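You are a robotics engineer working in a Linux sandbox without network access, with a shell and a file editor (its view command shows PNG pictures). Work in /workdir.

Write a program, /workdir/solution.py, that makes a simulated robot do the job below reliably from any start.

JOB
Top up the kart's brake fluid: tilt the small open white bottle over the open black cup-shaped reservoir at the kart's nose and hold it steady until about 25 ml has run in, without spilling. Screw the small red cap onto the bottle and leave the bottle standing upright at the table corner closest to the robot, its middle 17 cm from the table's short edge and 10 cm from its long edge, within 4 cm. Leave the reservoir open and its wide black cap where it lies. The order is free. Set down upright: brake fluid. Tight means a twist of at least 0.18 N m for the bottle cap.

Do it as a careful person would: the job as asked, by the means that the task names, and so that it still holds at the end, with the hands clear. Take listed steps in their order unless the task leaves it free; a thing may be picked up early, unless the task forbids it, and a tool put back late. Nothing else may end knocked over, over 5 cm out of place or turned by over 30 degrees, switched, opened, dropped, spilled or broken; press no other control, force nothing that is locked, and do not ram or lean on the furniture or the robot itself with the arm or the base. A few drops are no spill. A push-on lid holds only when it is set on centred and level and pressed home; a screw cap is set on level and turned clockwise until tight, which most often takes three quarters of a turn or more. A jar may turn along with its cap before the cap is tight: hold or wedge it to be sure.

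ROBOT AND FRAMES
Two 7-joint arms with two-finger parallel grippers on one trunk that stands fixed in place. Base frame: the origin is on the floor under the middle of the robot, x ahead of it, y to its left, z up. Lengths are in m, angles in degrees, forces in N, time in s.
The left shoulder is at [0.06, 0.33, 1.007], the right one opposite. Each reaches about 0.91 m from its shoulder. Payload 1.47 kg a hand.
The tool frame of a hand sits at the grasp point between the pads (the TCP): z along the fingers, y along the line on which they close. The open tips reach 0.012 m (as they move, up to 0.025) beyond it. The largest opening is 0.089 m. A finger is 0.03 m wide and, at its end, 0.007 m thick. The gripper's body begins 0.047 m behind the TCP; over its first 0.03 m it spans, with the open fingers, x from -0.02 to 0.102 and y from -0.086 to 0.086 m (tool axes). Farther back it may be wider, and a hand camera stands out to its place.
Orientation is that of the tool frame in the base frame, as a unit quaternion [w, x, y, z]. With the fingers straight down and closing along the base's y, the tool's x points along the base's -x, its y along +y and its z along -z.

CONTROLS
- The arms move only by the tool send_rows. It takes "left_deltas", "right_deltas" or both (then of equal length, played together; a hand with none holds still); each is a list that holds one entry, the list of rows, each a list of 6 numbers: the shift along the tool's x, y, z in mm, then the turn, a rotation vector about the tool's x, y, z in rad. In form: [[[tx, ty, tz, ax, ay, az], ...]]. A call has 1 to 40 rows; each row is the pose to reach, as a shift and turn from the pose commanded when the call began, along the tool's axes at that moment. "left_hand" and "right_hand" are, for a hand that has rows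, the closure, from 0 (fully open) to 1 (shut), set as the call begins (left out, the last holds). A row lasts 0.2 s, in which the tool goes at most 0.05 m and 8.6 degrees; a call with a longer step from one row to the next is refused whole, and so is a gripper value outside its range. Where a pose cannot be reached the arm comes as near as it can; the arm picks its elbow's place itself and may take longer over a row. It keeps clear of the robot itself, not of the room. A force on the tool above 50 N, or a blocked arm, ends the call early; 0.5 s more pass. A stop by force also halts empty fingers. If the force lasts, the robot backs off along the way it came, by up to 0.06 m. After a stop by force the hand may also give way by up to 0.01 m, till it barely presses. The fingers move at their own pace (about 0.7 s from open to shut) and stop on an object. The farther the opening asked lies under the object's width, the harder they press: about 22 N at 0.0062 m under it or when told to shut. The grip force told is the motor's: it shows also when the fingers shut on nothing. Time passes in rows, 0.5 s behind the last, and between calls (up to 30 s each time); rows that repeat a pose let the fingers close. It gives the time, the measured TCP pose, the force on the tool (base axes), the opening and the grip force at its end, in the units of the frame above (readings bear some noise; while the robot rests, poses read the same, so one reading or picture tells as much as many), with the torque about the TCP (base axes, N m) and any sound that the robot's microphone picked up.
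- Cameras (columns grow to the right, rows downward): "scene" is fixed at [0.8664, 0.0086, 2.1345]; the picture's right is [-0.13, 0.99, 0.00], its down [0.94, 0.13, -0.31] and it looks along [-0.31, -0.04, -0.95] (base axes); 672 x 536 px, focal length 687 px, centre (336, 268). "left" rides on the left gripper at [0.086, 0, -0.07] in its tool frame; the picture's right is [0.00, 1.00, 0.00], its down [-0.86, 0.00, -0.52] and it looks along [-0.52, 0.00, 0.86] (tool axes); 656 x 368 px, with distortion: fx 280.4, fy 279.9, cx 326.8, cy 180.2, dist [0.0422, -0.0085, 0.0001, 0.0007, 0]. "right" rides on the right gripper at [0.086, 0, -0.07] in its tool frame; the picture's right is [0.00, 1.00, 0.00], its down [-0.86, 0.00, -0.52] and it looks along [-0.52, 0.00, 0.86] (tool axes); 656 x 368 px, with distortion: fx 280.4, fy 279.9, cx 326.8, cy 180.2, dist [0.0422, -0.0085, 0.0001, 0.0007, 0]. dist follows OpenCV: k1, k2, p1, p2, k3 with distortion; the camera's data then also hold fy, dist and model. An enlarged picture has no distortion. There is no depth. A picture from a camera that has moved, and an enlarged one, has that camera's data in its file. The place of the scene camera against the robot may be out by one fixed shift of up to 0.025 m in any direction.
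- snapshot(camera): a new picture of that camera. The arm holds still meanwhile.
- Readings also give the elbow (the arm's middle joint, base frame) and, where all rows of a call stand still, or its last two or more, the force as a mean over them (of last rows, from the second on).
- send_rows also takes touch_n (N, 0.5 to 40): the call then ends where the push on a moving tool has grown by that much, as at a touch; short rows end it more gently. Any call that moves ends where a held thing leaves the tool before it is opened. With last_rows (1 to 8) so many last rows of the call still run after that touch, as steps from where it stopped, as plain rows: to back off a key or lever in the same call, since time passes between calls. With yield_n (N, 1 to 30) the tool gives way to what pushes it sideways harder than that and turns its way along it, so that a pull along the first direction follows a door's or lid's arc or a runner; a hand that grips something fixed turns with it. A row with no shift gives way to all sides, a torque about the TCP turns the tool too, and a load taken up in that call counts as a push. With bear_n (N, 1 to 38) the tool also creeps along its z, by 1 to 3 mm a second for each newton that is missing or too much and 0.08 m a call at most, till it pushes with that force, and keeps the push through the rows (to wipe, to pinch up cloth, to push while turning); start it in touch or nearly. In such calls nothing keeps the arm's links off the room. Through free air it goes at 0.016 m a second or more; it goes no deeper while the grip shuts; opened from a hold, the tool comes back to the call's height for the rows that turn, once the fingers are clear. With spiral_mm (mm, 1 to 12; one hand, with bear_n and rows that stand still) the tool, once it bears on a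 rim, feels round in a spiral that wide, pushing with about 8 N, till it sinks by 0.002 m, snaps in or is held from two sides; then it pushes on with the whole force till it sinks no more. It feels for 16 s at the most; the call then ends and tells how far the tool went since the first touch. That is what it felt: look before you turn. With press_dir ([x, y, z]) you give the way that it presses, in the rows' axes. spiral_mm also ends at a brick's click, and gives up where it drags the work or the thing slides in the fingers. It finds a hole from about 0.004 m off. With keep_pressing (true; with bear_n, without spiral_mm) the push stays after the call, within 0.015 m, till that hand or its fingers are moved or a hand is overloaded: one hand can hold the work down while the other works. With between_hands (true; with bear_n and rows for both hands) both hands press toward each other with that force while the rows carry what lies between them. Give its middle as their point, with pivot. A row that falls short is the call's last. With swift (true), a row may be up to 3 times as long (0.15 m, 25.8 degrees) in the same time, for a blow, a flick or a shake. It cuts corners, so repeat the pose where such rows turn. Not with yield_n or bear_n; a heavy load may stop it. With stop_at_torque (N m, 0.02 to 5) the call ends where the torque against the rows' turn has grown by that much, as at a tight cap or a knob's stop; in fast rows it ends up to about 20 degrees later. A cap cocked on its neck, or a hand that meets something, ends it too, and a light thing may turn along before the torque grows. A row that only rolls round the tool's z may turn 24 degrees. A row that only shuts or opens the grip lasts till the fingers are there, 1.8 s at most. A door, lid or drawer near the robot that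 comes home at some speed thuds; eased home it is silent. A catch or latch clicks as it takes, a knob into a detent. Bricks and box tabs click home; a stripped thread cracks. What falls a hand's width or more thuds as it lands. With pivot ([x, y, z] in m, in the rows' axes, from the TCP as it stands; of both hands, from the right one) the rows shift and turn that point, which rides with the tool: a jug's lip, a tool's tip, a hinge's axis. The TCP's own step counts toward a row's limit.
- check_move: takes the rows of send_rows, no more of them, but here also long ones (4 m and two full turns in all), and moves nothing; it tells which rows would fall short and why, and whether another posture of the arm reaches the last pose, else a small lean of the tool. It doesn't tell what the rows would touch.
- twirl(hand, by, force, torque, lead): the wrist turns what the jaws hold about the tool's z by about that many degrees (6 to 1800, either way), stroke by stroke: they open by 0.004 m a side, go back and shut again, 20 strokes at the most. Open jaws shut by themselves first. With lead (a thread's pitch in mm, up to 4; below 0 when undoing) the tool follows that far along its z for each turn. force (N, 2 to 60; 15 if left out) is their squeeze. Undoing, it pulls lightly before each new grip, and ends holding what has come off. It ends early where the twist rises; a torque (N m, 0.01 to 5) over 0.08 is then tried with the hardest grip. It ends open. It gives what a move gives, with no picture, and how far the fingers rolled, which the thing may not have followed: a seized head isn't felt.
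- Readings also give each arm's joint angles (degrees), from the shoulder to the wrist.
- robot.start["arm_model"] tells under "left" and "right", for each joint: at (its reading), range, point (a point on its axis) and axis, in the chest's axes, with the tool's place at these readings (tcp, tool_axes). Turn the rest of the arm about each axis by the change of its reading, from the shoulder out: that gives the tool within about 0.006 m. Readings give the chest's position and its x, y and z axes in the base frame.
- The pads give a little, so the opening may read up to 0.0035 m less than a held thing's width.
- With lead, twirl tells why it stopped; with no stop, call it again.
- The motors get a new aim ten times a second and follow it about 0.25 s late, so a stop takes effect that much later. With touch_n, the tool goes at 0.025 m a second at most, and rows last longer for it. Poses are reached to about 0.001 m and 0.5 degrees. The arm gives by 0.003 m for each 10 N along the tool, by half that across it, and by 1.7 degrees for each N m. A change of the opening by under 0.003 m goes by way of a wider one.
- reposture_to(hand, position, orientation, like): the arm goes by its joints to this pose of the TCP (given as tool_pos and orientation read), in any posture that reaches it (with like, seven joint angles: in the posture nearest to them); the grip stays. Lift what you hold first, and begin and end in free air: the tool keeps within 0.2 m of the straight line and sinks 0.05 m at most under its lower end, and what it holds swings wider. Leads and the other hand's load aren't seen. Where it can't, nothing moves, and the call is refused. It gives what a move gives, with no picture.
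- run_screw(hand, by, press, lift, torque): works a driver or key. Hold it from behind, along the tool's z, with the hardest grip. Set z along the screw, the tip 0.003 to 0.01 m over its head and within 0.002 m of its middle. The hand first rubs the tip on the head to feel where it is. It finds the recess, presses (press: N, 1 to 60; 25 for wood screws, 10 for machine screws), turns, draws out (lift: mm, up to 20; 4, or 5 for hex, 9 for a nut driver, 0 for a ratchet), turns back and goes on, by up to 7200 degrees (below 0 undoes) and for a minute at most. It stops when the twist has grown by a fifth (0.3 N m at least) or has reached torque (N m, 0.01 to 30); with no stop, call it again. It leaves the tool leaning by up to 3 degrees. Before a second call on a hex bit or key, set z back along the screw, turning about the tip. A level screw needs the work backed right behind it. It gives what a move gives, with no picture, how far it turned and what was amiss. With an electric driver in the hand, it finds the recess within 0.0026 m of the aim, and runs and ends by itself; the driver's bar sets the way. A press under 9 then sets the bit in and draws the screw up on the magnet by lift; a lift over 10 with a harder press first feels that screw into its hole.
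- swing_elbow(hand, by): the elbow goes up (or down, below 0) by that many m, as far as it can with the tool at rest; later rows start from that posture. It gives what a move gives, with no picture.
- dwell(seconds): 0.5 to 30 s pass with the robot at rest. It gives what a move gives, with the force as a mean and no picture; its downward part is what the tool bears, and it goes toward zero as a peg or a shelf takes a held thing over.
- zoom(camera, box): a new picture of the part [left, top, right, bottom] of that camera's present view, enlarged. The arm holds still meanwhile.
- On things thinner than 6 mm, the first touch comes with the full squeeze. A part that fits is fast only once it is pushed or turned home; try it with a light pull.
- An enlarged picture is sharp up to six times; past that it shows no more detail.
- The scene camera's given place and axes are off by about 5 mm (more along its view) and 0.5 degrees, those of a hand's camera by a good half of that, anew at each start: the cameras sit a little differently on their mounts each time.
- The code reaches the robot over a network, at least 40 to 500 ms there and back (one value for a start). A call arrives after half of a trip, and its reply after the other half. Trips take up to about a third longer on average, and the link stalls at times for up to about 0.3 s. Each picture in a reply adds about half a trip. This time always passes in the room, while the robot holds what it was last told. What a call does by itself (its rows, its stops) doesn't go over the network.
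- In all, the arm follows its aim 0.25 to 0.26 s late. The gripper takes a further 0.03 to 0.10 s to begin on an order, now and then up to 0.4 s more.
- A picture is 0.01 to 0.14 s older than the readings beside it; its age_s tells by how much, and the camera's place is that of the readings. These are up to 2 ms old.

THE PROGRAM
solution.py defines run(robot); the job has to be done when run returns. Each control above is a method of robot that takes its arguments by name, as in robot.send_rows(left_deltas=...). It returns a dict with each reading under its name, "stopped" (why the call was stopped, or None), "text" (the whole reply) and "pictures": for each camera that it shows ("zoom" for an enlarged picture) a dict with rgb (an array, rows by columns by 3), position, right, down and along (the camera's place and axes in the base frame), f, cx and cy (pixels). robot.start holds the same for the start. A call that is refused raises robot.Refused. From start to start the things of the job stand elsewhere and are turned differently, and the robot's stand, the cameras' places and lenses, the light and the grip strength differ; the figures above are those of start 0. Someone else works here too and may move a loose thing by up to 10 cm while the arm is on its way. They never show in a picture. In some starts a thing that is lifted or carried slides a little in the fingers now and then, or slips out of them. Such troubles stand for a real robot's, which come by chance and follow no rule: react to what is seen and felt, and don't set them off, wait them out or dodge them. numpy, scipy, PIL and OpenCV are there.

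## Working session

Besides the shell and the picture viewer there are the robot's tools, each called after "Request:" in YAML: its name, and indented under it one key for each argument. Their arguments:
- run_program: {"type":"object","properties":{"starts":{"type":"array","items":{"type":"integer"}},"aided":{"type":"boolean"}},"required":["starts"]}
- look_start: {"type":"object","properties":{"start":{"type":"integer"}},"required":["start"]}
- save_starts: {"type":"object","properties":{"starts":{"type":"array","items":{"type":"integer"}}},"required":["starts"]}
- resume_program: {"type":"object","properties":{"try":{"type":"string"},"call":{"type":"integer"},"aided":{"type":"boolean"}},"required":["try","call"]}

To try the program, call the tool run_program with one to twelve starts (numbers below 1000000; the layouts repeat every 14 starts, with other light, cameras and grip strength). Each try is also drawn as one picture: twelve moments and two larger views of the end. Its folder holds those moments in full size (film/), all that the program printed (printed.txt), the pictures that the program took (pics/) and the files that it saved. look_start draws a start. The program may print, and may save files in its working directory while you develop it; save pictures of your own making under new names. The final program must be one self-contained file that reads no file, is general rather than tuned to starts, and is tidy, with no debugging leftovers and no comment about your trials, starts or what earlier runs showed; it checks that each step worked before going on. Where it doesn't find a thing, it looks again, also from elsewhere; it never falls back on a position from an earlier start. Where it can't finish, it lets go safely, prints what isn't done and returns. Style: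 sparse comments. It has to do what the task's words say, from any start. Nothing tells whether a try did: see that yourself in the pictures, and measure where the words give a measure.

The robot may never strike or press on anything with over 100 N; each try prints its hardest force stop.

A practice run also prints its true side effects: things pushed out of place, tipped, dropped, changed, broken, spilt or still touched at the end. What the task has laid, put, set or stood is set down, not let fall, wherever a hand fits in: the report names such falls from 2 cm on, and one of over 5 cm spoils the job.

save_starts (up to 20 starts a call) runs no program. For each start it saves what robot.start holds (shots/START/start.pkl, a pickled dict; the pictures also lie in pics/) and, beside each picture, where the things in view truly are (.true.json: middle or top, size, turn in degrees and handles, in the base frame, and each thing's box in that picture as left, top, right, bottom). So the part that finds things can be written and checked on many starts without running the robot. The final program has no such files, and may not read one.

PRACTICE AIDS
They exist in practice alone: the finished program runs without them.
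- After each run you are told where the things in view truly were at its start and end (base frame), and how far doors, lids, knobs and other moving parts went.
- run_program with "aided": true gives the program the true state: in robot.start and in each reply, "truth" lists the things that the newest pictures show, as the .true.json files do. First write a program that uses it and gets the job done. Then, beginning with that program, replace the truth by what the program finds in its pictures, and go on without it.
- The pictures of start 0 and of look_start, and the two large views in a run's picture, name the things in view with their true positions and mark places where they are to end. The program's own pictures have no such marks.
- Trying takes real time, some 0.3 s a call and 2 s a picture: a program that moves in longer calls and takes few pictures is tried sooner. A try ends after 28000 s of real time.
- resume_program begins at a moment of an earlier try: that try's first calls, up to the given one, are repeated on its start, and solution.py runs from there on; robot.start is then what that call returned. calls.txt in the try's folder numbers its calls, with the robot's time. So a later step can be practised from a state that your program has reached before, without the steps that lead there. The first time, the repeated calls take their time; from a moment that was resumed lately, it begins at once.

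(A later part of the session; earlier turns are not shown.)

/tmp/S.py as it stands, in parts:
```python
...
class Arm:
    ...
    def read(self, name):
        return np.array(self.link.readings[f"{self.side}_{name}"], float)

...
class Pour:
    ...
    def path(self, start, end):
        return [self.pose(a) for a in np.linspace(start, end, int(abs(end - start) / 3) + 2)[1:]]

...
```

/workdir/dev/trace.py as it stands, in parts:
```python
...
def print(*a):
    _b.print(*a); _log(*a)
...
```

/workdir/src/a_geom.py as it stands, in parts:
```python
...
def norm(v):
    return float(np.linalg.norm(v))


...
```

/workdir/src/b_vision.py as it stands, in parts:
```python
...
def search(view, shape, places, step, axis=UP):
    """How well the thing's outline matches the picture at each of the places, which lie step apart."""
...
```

Request:
run_program:
  starts: [8,10,12,13,14,15,16,17,18,19,20,21]
  aided: true

```text
start 8: the program ran to its end; ended at 181 s after 132 calls; force stops 0; side effects: none; picture: runs/019_start8/film.png
truly, at the start (base frame, m): brake fluid bottle middle [0.583, -0.124, 0.98], turned 32.0 degrees; brake fluid reservoir middle [0.63, 0.155, 1.152], turned -45.0 degrees; build table front strip top [0.651, -0.368, 0.92], turned -45.0 degrees; near front hub middle [0.708, -0.222, 1.09], turned to -0.0 degrees (shut 0.0, open 360.0); bottle cap middle [0.53, 0.021, 0.929], turned -45.0 degrees
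truly, at the end (base frame, m): brake fluid bottle middle [0.47, -0.185, 0.98], turned 23.0 degrees; brake fluid reservoir middle [0.63, 0.155, 1.152], turned -45.0 degrees; build table front strip top [0.651, -0.368, 0.92], turned -45.0 degrees; bottle cap middle [0.47, -0.185, 1.034], turned -168.0 degrees; near front hub middle [0.708, -0.222, 1.09], turned to -0.0 degrees (shut 0.0, open 360.0); near tie rod middle [0.701, -0.05, 1.074], turned to -0.0 degrees (shut -20.0, open 20.0); near front spindle middle [0.726, -0.157, 1.076], turned to -0.0 degrees (shut -27.0, open 27.0); brake pedal middle [0.787, -0.002, 1.12], turned to -0.0 degrees (shut 0.0, open 14.0)
truly, parts that move: near front hub turns from 0 (shut) to 360 (open) degrees: -0 at the start, -0 to -0 on the way, -0 at the end; near front spindle turns from -27 (shut) to 27 (open) degrees: -0 at the start, -0 to -0 on the way, -0 at the end; brake pedal turns from 0 (shut) to 14 (open) degrees: -0 at the start, -0 to -0 on the way, -0 at the end; near tie rod turns from -20 (shut) to 20 (open) degrees: -0 at the start, -0 to -0 on the way, -0 at the end; throttle pedal turns from 0 (shut) to 14 (open) degrees: -0 at the start, -0 to -0 on the way, -0 at the end; far tie rod turns from -20 (shut) to 20 (open) degrees: -0 at the start, -0 to -0 on the way, -0 at the end
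Done: 24 ml have run in.

start 10: the program ran to its end; ended at 196 s after 129 calls; force stops 0; side effects: none; picture: runs/019_start10/film.png
truly, at the start (base frame, m): brake fluid bottle middle [0.45, -0.154, 0.98], turned 29.0 degrees; brake fluid reservoir middle [0.63, 0.084, 1.152], turned -45.0 degrees; build table front strip top [0.651, -0.438, 0.92], turned -45.0 degrees; near front hub middle [0.708, -0.293, 1.09], turned to -0.0 degrees (shut 0.0, open 360.0); near front spindle middle [0.726, -0.228, 1.076], turned to -0.0 degrees (shut -27.0, open 27.0)
truly, at the end (base frame, m): brake fluid bottle middle [0.477, -0.268, 0.98], turned 20.0 degrees; brake fluid reservoir middle [0.63, 0.084, 1.152], turned -45.0 degrees; build table front strip top [0.651, -0.438, 0.92], turned -45.0 degrees; bottle cap middle [0.477, -0.268, 1.034], turned -167.0 degrees; near front hub middle [0.708, -0.293, 1.09], turned to -0.0 degrees (shut 0.0, open 360.0); near front spindle middle [0.726, -0.228, 1.076], turned to -0.0 degrees (shut -27.0, open 27.0); near tie rod middle [0.701, -0.121, 1.074], turned to -0.0 degrees (shut -20.0, open 20.0); brake pedal middle [0.787, -0.072, 1.12], turned to -0.0 degrees (shut 0.0, open 14.0)
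truly, parts that move: near front hub turns from 0 (shut) to 360 (open) degrees: -0 at the start, -0 to -0 on the way, -0 at the end; near front spindle turns from -27 (shut) to 27 (open) degrees: -0 at the start, -0 to -0 on the way, -0 at the end; near tie rod turns from -20 (shut) to 20 (open) degrees: -0 at the start, -0 to -0 on the way, -0 at the end; brake pedal turns from 0 (shut) to 14 (open) degrees: -0 at the start, -0 to -0 on the way, -0 at the end; throttle pedal turns from 0 (shut) to 14 (open) degrees: -0 at the start, -0 to -0 on the way, -0 at the end; far tie rod turns from -20 (shut) to 20 (open) degrees: -0 at the start, -0 to -0 on the way, -0 at the end
Done: 25 ml have run in.

start 12: the program ran to its end; ended at 169 s after 131 calls; force stops 0; side effects: none; picture: runs/019_start12/film.png
truly, at the start (base frame, m): brake fluid bottle middle [0.479, -0.035, 0.98], turned -24.0 degrees; brake fluid reservoir middle [0.63, 0.155, 1.152], turned -45.0 degrees; build table front strip top [0.651, -0.368, 0.92], turned -45.0 degrees; near front hub middle [0.708, -0.222, 1.09], turned to -0.0 degrees (shut 0.0, open 360.0)
truly, at the end (base frame, m): brake fluid bottle middle [0.471, -0.196, 0.98], turned -31.0 degrees; brake fluid reservoir middle [0.63, 0.155, 1.152], turned -45.0 degrees; build table front strip top [0.651, -0.368, 0.92], turned -45.0 degrees; bottle cap middle [0.471, -0.196, 1.034], turned -167.0 degrees; near front hub middle [0.708, -0.222, 1.09], turned to -0.0 degrees (shut 0.0, open 360.0); near tie rod middle [0.701, -0.05, 1.074], turned to -0.0 degrees (shut -20.0, open 20.0); near front spindle middle [0.726, -0.157, 1.076], turned to -0.0 degrees (shut -27.0, open 27.0); brake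 pedal middle [0.787, -0.002, 1.12], turned to -0.0 degrees (shut 0.0, open 14.0)
truly, parts that move: near front hub turns from 0 (shut) to 360 (open) degrees: -0 at the start, -0 to -0 on the way, -0 at the end; near front spindle turns from -27 (shut) to 27 (open) degrees: -0 at the start, -0 to -0 on the way, -0 at the end; near tie rod turns from -20 (shut) to 20 (open) degrees: -0 at the start, -0 to -0 on the way, -0 at the end; brake pedal turns from 0 (shut) to 14 (open) degrees: -0 at the start, -0 to -0 on the way, -0 at the end; throttle pedal turns from 0 (shut) to 14 (open) degrees: -0 at the start, -0 to -0 on the way, -0 at the end; far tie rod turns from -20 (shut) to 20 (open) degrees: -0 at the start, -0 to -0 on the way, -0 at the end
Done: 25 ml have run in.

start 13: the program ran to its end; ended at 186 s after 135 calls; force stops 0; side effects: none; picture: runs/019_start13/film.png
truly, at the start (base frame, m): brake fluid bottle middle [0.588, -0.126, 0.98], turned -14.0 degrees; brake fluid reservoir middle [0.63, 0.155, 1.152], turned -45.0 degrees; build table front strip top [0.651, -0.368, 0.92], turned -45.0 degrees; near front hub middle [0.708, -0.222, 1.09], turned to -0.0 degrees (shut 0.0, open 360.0)
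truly, at the end (base frame, m): brake fluid bottle middle [0.468, -0.203, 0.98], turned -30.0 degrees; brake fluid reservoir middle [0.63, 0.155, 1.152], turned -45.0 degrees; build table front strip top [0.651, -0.368, 0.92], turned -45.0 degrees; bottle cap middle [0.468, -0.203, 1.034], turned -174.0 degrees; near front hub middle [0.708, -0.222, 1.09], turned to -0.0 degrees (shut 0.0, open 360.0); near tie rod middle [0.701, -0.05, 1.074], turned to -0.0 degrees (shut -20.0, open 20.0); near front spindle middle [0.726, -0.157, 1.076], turned to -0.0 degrees (shut -27.0, open 27.0); brake pedal middle [0.787, -0.002, 1.12], turned to -0.0 degrees (shut 0.0, open 14.0)
truly, parts that move: near front hub turns from 0 (shut) to 360 (open) degrees: -0 at the start, -0 to -0 on the way, -0 at the end; near front spindle turns from -27 (shut) to 27 (open) degrees: -0 at the start, -0 to -0 on the way, -0 at the end; near tie rod turns from -20 (shut) to 20 (open) degrees: -0 at the start, -0 to -0 on the way, -0 at the end; brake pedal turns from 0 (shut) to 14 (open) degrees: -0 at the start, -0 to -0 on the way, -0 at the end; throttle pedal turns from 0 (shut) to 14 (open) degrees: -0 at the start, -0 to -0 on the way, -0 at the end; far tie rod turns from -20 (shut) to 20 (open) degrees: -0 at the start, -0 to -0 on the way, -0 at the end
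Done: 25 ml have run in.

start 14: the program ran to its end; ended at 211 s after 137 calls; force stops 0; side effects: none; picture: runs/019_start14/film.png
truly, at the start (base frame, m): brake fluid bottle middle [0.556, -0.091, 0.98], turned 40.0 degrees; brake fluid reservoir middle [0.63, 0.226, 1.152], turned -45.0 degrees; build table front strip top [0.651, -0.297, 0.92], turned -45.0 degrees; bottle cap middle [0.53, 0.092, 0.929], turned -45.0 degrees; near front hub middle [0.708, -0.152, 1.09], turned to -0.0 degrees (shut 0.0, open 360.0)
truly, at the end (base frame, m): brake fluid bottle middle [0.467, -0.128, 0.98], turned 29.0 degrees; brake fluid reservoir middle [0.63, 0.226, 1.152], turned -45.0 degrees; build table front strip top [0.651, -0.297, 0.92], turned -45.0 degrees; bottle cap middle [0.467, -0.128, 1.034], turned -171.0 degrees; near front hub middle [0.708, -0.152, 1.09], turned to -0.0 degrees (shut 0.0, open 360.0); near tie rod middle [0.701, 0.021, 1.074], turned to -0.0 degrees (shut -20.0, open 20.0); near front spindle middle [0.726, -0.086, 1.076], turned to -0.0 degrees (shut -27.0, open 27.0)
truly, parts that move: near front hub turns from 0 (shut) to 360 (open) degrees: -0 at the start, -0 to -0 on the way, -0 at the end; near tie rod turns from -20 (shut) to 20 (open) degrees: -0 at the start, -0 to -0 on the way, -0 at the end; near front spindle turns from -27 (shut) to 27 (open) degrees: -0 at the start, -0 to -0 on the way, -0 at the end; brake pedal turns from 0 (shut) to 14 (open) degrees: -0 at the start, -0 to -0 on the way, -0 at the end; throttle pedal turns from 0 (shut) to 14 (open) degrees: -0 at the start, -0 to -0 on the way, -0 at the end; far tie rod turns from -20 (shut) to 20 (open) degrees: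 -0 at the start, -0 to -0 on the way, -0 at the end
Done: 26 ml have run in.

start 15: the program ran to its end; ended at 191 s after 136 calls; force stops 0; side effects: none; picture: runs/019_start15/film.png
truly, at the start (base frame, m): brake fluid bottle middle [0.601, -0.116, 0.98], turned 147.0 degrees; brake fluid reservoir middle [0.63, 0.155, 1.152], turned -45.0 degrees; build table front strip top [0.651, -0.368, 0.92], turned -45.0 degrees; near front hub middle [0.708, -0.222, 1.09], turned to -0.0 degrees (shut 0.0, open 360.0)
truly, at the end (base frame, m): brake fluid bottle middle [0.475, -0.193, 0.98], turned 129.0 degrees; brake fluid reservoir middle [0.63, 0.155, 1.152], turned -45.0 degrees; build table front strip top [0.651, -0.368, 0.92], turned -45.0 degrees; bottle cap middle [0.475, -0.193, 1.034], turned -165.0 degrees; near front hub middle [0.708, -0.222, 1.09], turned to -0.0 degrees (shut 0.0, open 360.0); near tie rod middle [0.701, -0.05, 1.074], turned to -0.0 degrees (shut -20.0, open 20.0); near front spindle middle [0.726, -0.157, 1.076], turned to -0.0 degrees (shut -27.0, open 27.0); brake pedal middle [0.787, -0.002, 1.12], turned to -0.0 degrees (shut 0.0, open 14.0)
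truly, parts that move: near front hub turns from 0 (shut) to 360 (open) degrees: -0 at the start, -0 to -0 on the way, -0 at the end; near front spindle turns from -27 (shut) to 27 (open) degrees: -0 at the start, -0 to -0 on the way, -0 at the end; near tie rod turns from -20 (shut) to 20 (open) degrees: -0 at the start, -0 to -0 on the way, -0 at the end; brake pedal turns from 0 (shut) to 14 (open) degrees: -0 at the start, -0 to -0 on the way, -0 at the end; throttle pedal turns from 0 (shut) to 14 (open) degrees: -0 at the start, -0 to -0 on the way, -0 at the end; far tie rod turns from -20 (shut) to 20 (open) degrees: -0 at the start, -0 to -0 on the way, -0 at the end
Done: 26 ml have run in.

start 16: the program ran to its end; ended at 203 s after 136 calls; force stops 0; side effects: none; picture: runs/019_start16/film.png
truly, at the start (base frame, m): brake fluid bottle middle [0.543, -0.141, 0.98], turned -16.0 degrees; brake fluid reservoir middle [0.595, 0.12, 1.152], turned -45.0 degrees; build table front strip top [0.615, -0.403, 0.92], turned -45.0 degrees; near front hub middle [0.673, -0.258, 1.09], turned to -0.0 degrees (shut 0.0, open 360.0); near front spindle middle [0.691, -0.192, 1.076], turned to -0.0 degrees (shut -27.0, open 27.0); near tie rod middle [0.665, -0.086, 1.074], turned to -0.0 degrees (shut -20.0, open 20.0)
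truly, at the end (base frame, m): brake fluid bottle middle [0.431, -0.22, 0.98], turned -33.0 degrees; brake fluid reservoir middle [0.595, 0.12, 1.152], turned -45.0 degrees; build table front strip top [0.615, -0.403, 0.92], turned -45.0 degrees; bottle cap middle [0.431, -0.22, 1.034], turned -175.0 degrees; near front hub middle [0.673, -0.258, 1.09], turned to -0.0 degrees (shut 0.0, open 360.0); near front spindle middle [0.691, -0.192, 1.076], turned to -0.0 degrees (shut -27.0, open 27.0); near tie rod middle [0.665, -0.086, 1.074], turned to -0.0 degrees (shut -20.0, open 20.0); brake pedal middle [0.751, -0.037, 1.12], turned to -0.0 degrees (shut 0.0, open 14.0)
truly, parts that move: near front hub turns from 0 (shut) to 360 (open) degrees: -0 at the start, -0 to -0 on the way, -0 at the end; near front spindle turns from -27 (shut) to 27 (open) degrees: -0 at the start, -0 to -0 on the way, -0 at the end; near tie rod turns from -20 (shut) to 20 (open) degrees: -0 at the start, -0 to -0 on the way, -0 at the end; brake pedal turns from 0 (shut) to 14 (open) degrees: -0 at the start, -0 to -0 on the way, -0 at the end; throttle pedal turns from 0 (shut) to 14 (open) degrees: -0 at the start, -0 to -0 on the way, -0 at the end; far tie rod turns from -20 (shut) to 20 (open) degrees: -0 at the start, -0 to -0 on the way, -0 at the end
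Done: 25 ml have run in.

start 17: the program ran to its end; ended at 204 s after 146 calls; force stops 0; side effects: none; picture: runs/019_start17/film.png
truly, at the start (base frame, m): brake fluid bottle middle [0.56, -0.12, 0.98], turned -113.0 degrees; brake fluid reservoir middle [0.595, 0.12, 1.152], turned -45.0 degrees; build table front strip top [0.615, -0.403, 0.92], turned -45.0 degrees; near front hub middle [0.673, -0.258, 1.09], turned to -0.0 degrees (shut 0.0, open 360.0); near front spindle middle [0.691, -0.192, 1.076], turned to -0.0 degrees (shut -27.0, open 27.0); near tie rod middle [0.665, -0.086, 1.074], turned to -0.0 degrees (shut -20.0, open 20.0)
truly, at the end (base frame, m): brake fluid bottle middle [0.438, -0.229, 0.98], turned -135.0 degrees; brake fluid reservoir middle [0.595, 0.12, 1.152], turned -45.0 degrees; build table front strip top [0.615, -0.403, 0.92], turned -45.0 degrees; bottle cap middle [0.438, -0.229, 1.034], turned -169.0 degrees; near front hub middle [0.673, -0.258, 1.09], turned to -0.0 degrees (shut 0.0, open 360.0); near front spindle middle [0.691, -0.192, 1.076], turned to -0.0 degrees (shut -27.0, open 27.0); near tie rod middle [0.665, -0.086, 1.074], turned to -0.0 degrees (shut -20.0, open 20.0); brake pedal middle [0.751, -0.037, 1.12], turned to -0.0 degrees (shut 0.0, open 14.0)
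truly, parts that move: near front hub turns from 0 (shut) to 360 (open) degrees: -0 at the start, -0 to -0 on the way, -0 at the end; near front spindle turns from -27 (shut) to 27 (open) degrees: -0 at the start, -0 to -0 on the way, -0 at the end; near tie rod turns from -20 (shut) to 20 (open) degrees: -0 at the start, -0 to -0 on the way, -0 at the end; brake pedal turns from 0 (shut) to 14 (open) degrees: -0 at the start, -0 to -0 on the way, -0 at the end; throttle pedal turns from 0 (shut) to 14 (open) degrees: -0 at the start, -0 to -0 on the way, -0 at the end; far tie rod turns from -20 (shut) to 20 (open) degrees: -0 at the start, -0 to -0 on the way, -0 at the end
Done: 24 ml have run in.

start 18: the program ran to its end; ended at 188 s after 132 calls; force stops 0; side effects: none; picture: runs/019_start18/film.png
truly, at the start (base frame, m): brake fluid bottle middle [0.571, -0.197, 0.98], turned -75.0 degrees; brake fluid reservoir middle [0.595, 0.12, 1.152], turned -45.0 degrees; build table front strip top [0.615, -0.403, 0.92], turned -45.0 degrees; near front hub middle [0.673, -0.258, 1.09], turned to -0.0 degrees (shut 0.0, open 360.0); near front spindle middle [0.691, -0.192, 1.076], turned to -0.0 degrees (shut -27.0, open 27.0); near tie rod middle [0.665, -0.086, 1.074], turned to -0.0 degrees (shut -20.0, open 20.0)
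truly, at the end (base frame, m): brake fluid bottle middle [0.439, -0.231, 0.98], turned -85.0 degrees; brake fluid reservoir middle [0.595, 0.12, 1.152], turned -45.0 degrees; build table front strip top [0.615, -0.403, 0.92], turned -45.0 degrees; bottle cap middle [0.439, -0.231, 1.034], turned -174.0 degrees; near front hub middle [0.673, -0.258, 1.09], turned to -0.0 degrees (shut 0.0, open 360.0); near front spindle middle [0.691, -0.192, 1.076], turned to -0.0 degrees (shut -27.0, open 27.0); near tie rod middle [0.665, -0.086, 1.074], turned to -0.0 degrees (shut -20.0, open 20.0); brake pedal middle [0.751, -0.037, 1.12], turned to -0.0 degrees (shut 0.0, open 14.0)
truly, parts that move: near front hub turns from 0 (shut) to 360 (open) degrees: -0 at the start, -0 to -0 on the way, -0 at the end; near front spindle turns from -27 (shut) to 27 (open) degrees: -0 at the start, -0 to -0 on the way, -0 at the end; near tie rod turns from -20 (shut) to 20 (open) degrees: -0 at the start, -0 to -0 on the way, -0 at the end; brake pedal turns from 0 (shut) to 14 (open) degrees: -0 at the start, -0 to -0 on the way, -0 at the end; throttle pedal turns from 0 (shut) to 14 (open) degrees: -0 at the start, -0 to -0 on the way, -0 at the end; far tie rod turns from -20 (shut) to 20 (open) degrees: -0 at the start, -0 to -0 on the way, -0 at the end
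Done: 27 ml have run in.

start 19: the program ran to its end; ended at 221 s after 132 calls; force stops 0; side effects: none; picture: runs/019_start19/film.png
truly, at the start (base frame, m): brake fluid bottle middle [0.429, -0.1, 0.98], turned -26.0 degrees; brake fluid reservoir middle [0.63, 0.155, 1.152], turned -45.0 degrees; build table front strip top [0.651, -0.368, 0.92], turned -45.0 degrees; near front hub middle [0.708, -0.222, 1.09], turned to -0.0 degrees (shut 0.0, open 360.0)
truly, at the end (base frame, m): brake fluid bottle middle [0.471, -0.196, 0.98], turned -28.0 degrees; brake fluid reservoir middle [0.63, 0.155, 1.152], turned -45.0 degrees; build table front strip top [0.651, -0.368, 0.92], turned -45.0 degrees; bottle cap middle [0.471, -0.196, 1.034], turned -165.0 degrees; near front hub middle [0.708, -0.222, 1.09], turned to -0.0 degrees (shut 0.0, open 360.0); near tie rod middle [0.701, -0.05, 1.074], turned to -0.0 degrees (shut -20.0, open 20.0); near front spindle middle [0.726, -0.157, 1.076], turned to -0.0 degrees (shut -27.0, open 27.0); brake pedal middle [0.787, -0.002, 1.12], turned to -0.0 degrees (shut 0.0, open 14.0)
truly, parts that move: near front hub turns from 0 (shut) to 360 (open) degrees: -0 at the start, -0 to -0 on the way, -0 at the end; near front spindle turns from -27 (shut) to 27 (open) degrees: -0 at the start, -0 to -0 on the way, -0 at the end; near tie rod turns from -20 (shut) to 20 (open) degrees: -0 at the start, -0 to -0 on the way, -0 at the end; brake pedal turns from 0 (shut) to 14 (open) degrees: -0 at the start, -0 to -0 on the way, -0 at the end; throttle pedal turns from 0 (shut) to 14 (open) degrees: -0 at the start, -0 to -0 on the way, -0 at the end; far tie rod turns from -20 (shut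) to 20 (open) degrees: -0 at the start, -0 to -0 on the way, -0 at the end
Done: 25 ml have run in.

start 20: the program ran to its end; ended at 188 s after 138 calls; force stops 0; side effects: none; picture: runs/019_start20/film.png
truly, at the start (base frame, m): brake fluid bottle middle [0.545, -0.117, 0.98], turned 78.0 degrees; brake fluid reservoir middle [0.665, 0.12, 1.152], turned -45.0 degrees; build table front strip top [0.686, -0.403, 0.92], turned -45.0 degrees; near front hub middle [0.744, -0.258, 1.09], turned to -0.0 degrees (shut 0.0, open 360.0)
truly, at the end (base frame, m): brake fluid bottle middle [0.504, -0.226, 0.98], turned 74.0 degrees; brake fluid reservoir middle [0.665, 0.12, 1.152], turned -45.0 degrees; build table front strip top [0.686, -0.403, 0.92], turned -45.0 degrees; bottle cap middle [0.504, -0.226, 1.034], turned -164.0 degrees; near front hub middle [0.744, -0.258, 1.09], turned to -0.0 degrees (shut 0.0, open 360.0); near tie rod middle [0.736, -0.086, 1.074], turned to -0.0 degrees (shut -20.0, open 20.0); near front spindle middle [0.761, -0.192, 1.076], turned to -0.0 degrees (shut -27.0, open 27.0); brake pedal middle [0.822, -0.037, 1.12], turned to -0.0 degrees (shut 0.0, open 14.0)
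truly, parts that move: near front hub turns from 0 (shut) to 360 (open) degrees: -0 at the start, -0 to -0 on the way, -0 at the end; near front spindle turns from -27 (shut) to 27 (open) degrees: -0 at the start, -0 to -0 on the way, -0 at the end; near tie rod turns from -20 (shut) to 20 (open) degrees: -0 at the start, -0 to -0 on the way, -0 at the end; brake pedal turns from 0 (shut) to 14 (open) degrees: -0 at the start, -0 to -0 on the way, -0 at the end; throttle pedal turns from 0 (shut) to 14 (open) degrees: -0 at the start, -0 to -0 on the way, -0 at the end; far tie rod turns from -20 (shut) to 20 (open) degrees: -0 at the start, -0 to -0 on the way, -0 at the end
Done: 26 ml have run in.

start 21: the program ran to its end; ended at 212 s after 134 calls; force stops 0; side effects: none; picture: runs/019_start21/film.png
truly, at the start (base frame, m): brake fluid bottle middle [0.614, -0.112, 0.98], turned 114.0 degrees; brake fluid reservoir middle [0.665, 0.12, 1.152], turned -45.0 degrees; build table front strip top [0.686, -0.403, 0.92], turned -45.0 degrees; near front hub middle [0.744, -0.258, 1.09], turned to -0.0 degrees (shut 0.0, open 360.0)
truly, at the end (base frame, m): brake fluid bottle middle [0.508, -0.232, 0.98], turned 99.0 degrees; brake fluid reservoir middle [0.665, 0.12, 1.152], turned -45.0 degrees; build table front strip top [0.686, -0.403, 0.92], turned -45.0 degrees; bottle cap middle [0.508, -0.232, 1.034], turned -167.0 degrees; near tie rod middle [0.736, -0.086, 1.074], turned to -0.0 degrees (shut -20.0, open 20.0); near front hub middle [0.744, -0.258, 1.09], turned to -0.0 degrees (shut 0.0, open 360.0); near front spindle middle [0.761, -0.192, 1.076], turned to -0.0 degrees (shut -27.0, open 27.0); brake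 pedal middle [0.822, -0.037, 1.12], turned to -0.0 degrees (shut 0.0, open 14.0)
truly, parts that move: near front hub turns from 0 (shut) to 360 (open) degrees: -0 at the start, -0 to -0 on the way, -0 at the end; near front spindle turns from -27 (shut) to 27 (open) degrees: -0 at the start, -0 to -0 on the way, -0 at the end; near tie rod turns from -20 (shut) to 20 (open) degrees: -0 at the start, -0 to -0 on the way, -0 at the end; brake pedal turns from 0 (shut) to 14 (open) degrees: -0 at the start, -0 to -0 on the way, -0 at the end; throttle pedal turns from 0 (shut) to 14 (open) degrees: -0 at the start, -0 to -0 on the way, -0 at the end; far tie rod turns from -20 (shut) to 20 (open) degrees: -0 at the start, -0 to -0 on the way, -0 at the end
Done: 25 ml have run in.
```

```bash
cd /workdir && ls runs/019_start8 && cat > dev/summ.py <<'E'
import sys,re,glob,os,json,numpy as np
for d in sorted(sum((glob.glob('/workdir/runs/'+a+'*') for a in sys.argv[1:]),[]),key=lambda d:(d.split('/')[-1][:3],int(re.search(r'start(\d+)',d)[1]))):
    f=(glob.glob(d+'/**/trace.txt',recursive=True) or [d+'/printed.txt'])[0]
    L=open(f).read().split('\n')
    msgs=[l[:90] for l in L if l and not re.match(r'\d+ t|     ',l)]
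    held=[np.array(re.search(r'held \[(.*?)\]',l)[1].split(),float) for l in L if 'check_bottle ->' in l]
    ax=[np.array(re.search(r'held \[.*?\] \[(.*?)\]',l)[1].split(),float) for l in L if 'check_bottle ->' in l]
    q=[float(re.search(r'q(\d\.\d+)',l)[1]) for l in L if 'check_bottle ->' in l]
    fb=[re.search(r'q(\d\.\d+)',l) for l in L if 'find_bottle ->' in l]; fc=[re.search(r'q(\d\.\d+)',l) for l in L if 'find_cap ->' in l or 'see_cap ->' in l]
    mq=lambda v:min([float(m[1]) if m else 0 for m in v] or [9])
    n=lambda w:sum(1 for l in L if re.match(r'\d+ t\S+ '+w,l))
    tw=[float(re.search(r'T\[.*?, .*?, (.*?)\]',l)[1]) for l in L if re.match(r'\d+ t\S+ screw',l)]
    fm=max([np.linalg.norm(json.loads(m[1])) for l in L for m in [re.search(r' F(\[.*?\])',l)] if m] or [0])
    sp=sum('first touch' in l for l in L)
    H=np.array(held) if held else np.zeros((1,3)); A=np.array(ax) if ax else np.zeros((1,3))
    print(os.path.basename(d),f"heldx {H[:,0].min()*1e3:.0f}..{H[:,0].max()*1e3:.0f} z {H[:,2].min()*1e3:.0f}..{H[:,2].max()*1e3:.0f} pitch {np.degrees(A[:,2].min()):.0f}..{np.degrees(A[:,2].max()):.0f} q {min(q or [9])} {mq(fb)} {mq(fc)} looks B{n('see_bottle')} K{n('pick_cap snap')} spiral {sp} tw {tw[-1] if tw else 0}/{max(tw or [0])} F{fm:.0f}",'|'.join(msgs))
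E
python3 dev/summ.py 015 018 019
```

```text
calls.txt
film
film.png
pics
printed.txt
solution.py
trace.txt
015_start1 heldx -59..-44 z 6..27 pitch -24..-5 q 0.47 0.59 0.55 looks B0 K3 spiral 0 tw 0.77/0.77 F15 survey: the left arm is not in the posture it needs|Done: 26 ml have run in.
015_start2 heldx -59..-47 z 5..21 pitch -20..-5 q 0.46 0.61 0.84 looks B0 K6 spiral 0 tw 0.82/0.82 F16 survey: the left arm is not in the posture it needs|close_bottle: the cap does not go over the neck|Done: 25 ml have run in.
015_start9 heldx -60..-46 z 1..8 pitch -7..-4 q 0.47 0.64 0.9 looks B0 K3 spiral 0 tw 0.58/0.58 F5 survey: the left arm is not in the posture it needs|Done: 25 ml have run in.
015_start11 heldx -63..-63 z 9..9 pitch -5..-5 q 0.65 0 1.0 looks B0 K15 spiral 0 tw 0/0 F3 survey: the left arm is not in the posture it needs|top_up: the bottle is not where it was seen|close_bottle: the bottle is not where it was seen|close_bottle: the bottle is not where it was seen|close_bottle: the bottle is not where it was seen|close_bottle: the bottle is not where it was seen|close_bottle: the bottle is not where it was seen|Not done: screwing the cap on, standing the bottle at the corner
018_start3 heldx -57..-52 z 5..6 pitch -7..-5 q 0.66 0.81 0.79 looks B7 K3 spiral 0 tw 0.31/0.31 F6 Done: 27 ml have run in.
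018_start4 heldx -59..-52 z 4..8 pitch -9..-4 q 0.66 0.75 0.78 looks B7 K3 spiral 0 tw 0.32/0.32 F6 Done: 26 ml have run in.
018_start5 heldx -56..-52 z 4..7 pitch -5..-5 q 0.66 0.8 0.87 looks B7 K3 spiral 0 tw 0.33/0.33 F6 Done: 23 ml have run in.
018_start6 heldx -57..-50 z 3..4 pitch -5..-5 q 0.68 0.79 0.83 looks B7 K3 spiral 1 tw 0.32/0.32 F6 Done: 25 ml have run in.
018_start7 heldx -58..-52 z 6..10 pitch -8..-5 q 0.63 0.74 0.58 looks B7 K3 spiral 0 tw 0.32/0.32 F7 Done: 25 ml have run in.
018_start11 heldx -56..-50 z 3..5 pitch -5..-5 q 0.56 0.8 0.84 looks B7 K3 spiral 1 tw 0.33/0.33 F9 Done: 26 ml have run in.
019_start8 heldx -56..-51 z 5..8 pitch -6..-5 q 0.61 0.78 0.85 looks B7 K3 spiral 0 tw 0.31/0.31 F4 Done: 24 ml have run in.
019_start10 heldx -60..-51 z 4..8 pitch -10..-5 q 0.66 0.76 0.69 looks B7 K3 spiral 0 tw 0.36/0.36 F6 Done: 25 ml have run in.
019_start12 heldx -57..-50 z 4..7 pitch -6..-5 q 0.66 0.81 0.84 looks B7 K3 spiral 0 tw 0.33/0.33 F6 Done: 25 ml have run in.
019_start13 heldx -56..-51 z 4..4 pitch -5..-4 q 0.68 0.77 0.87 looks B7 K3 spiral 0 tw 0.32/0.32 F6 Done: 25 ml have run in.
019_start14 heldx -54..-52 z 6..6 pitch -5..-5 q 0.63 0.75 0.86 looks B7 K3 spiral 1 tw 0.34/0.34 F8 Done: 26 ml have run in.
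019_start15 heldx -55..-53 z 5..6 pitch -6..-5 q 0.66 0.82 0.79 looks B7 K3 spiral 0 tw 0.34/0.34 F6 Done: 26 ml have run in.
019_start16 heldx -57..-51 z 4..7 pitch -6..-5 q 0.68 0.82 0.78 looks B7 K3 spiral 0 tw 0.33/0.33 F4 Done: 25 ml have run in.
019_start17 heldx -57..-51 z 6..9 pitch -6..-5 q 0.67 0.74 0.77 looks B7 K3 spiral 0 tw 0.33/0.33 F7 Done: 24 ml have run in.
019_start18 heldx -55..-52 z 5..6 pitch -5..-5 q 0.68 0.75 0.78 looks B7 K3 spiral 0 tw 0.36/0.36 F5 Done: 27 ml have run in.
019_start19 heldx -56..-53 z 2..7 pitch -5..-4 q 0.65 0.75 0.81 looks B7 K3 spiral 0 tw 0.31/0.31 F5 Done: 25 ml have run in.
019_start20 heldx -63..-51 z 4..7 pitch -10..-5 q 0.65 0.8 0.77 looks B7 K3 spiral 1 tw 0.32/0.32 F7 Done: 26 ml have run in.
019_start21 heldx -65..-54 z 4..8 pitch -9..-5 q 0.66 0.73 0.8 looks B7 K3 spiral 0 tw 0.35/0.35 F4 Done: 25 ml have run in.
```

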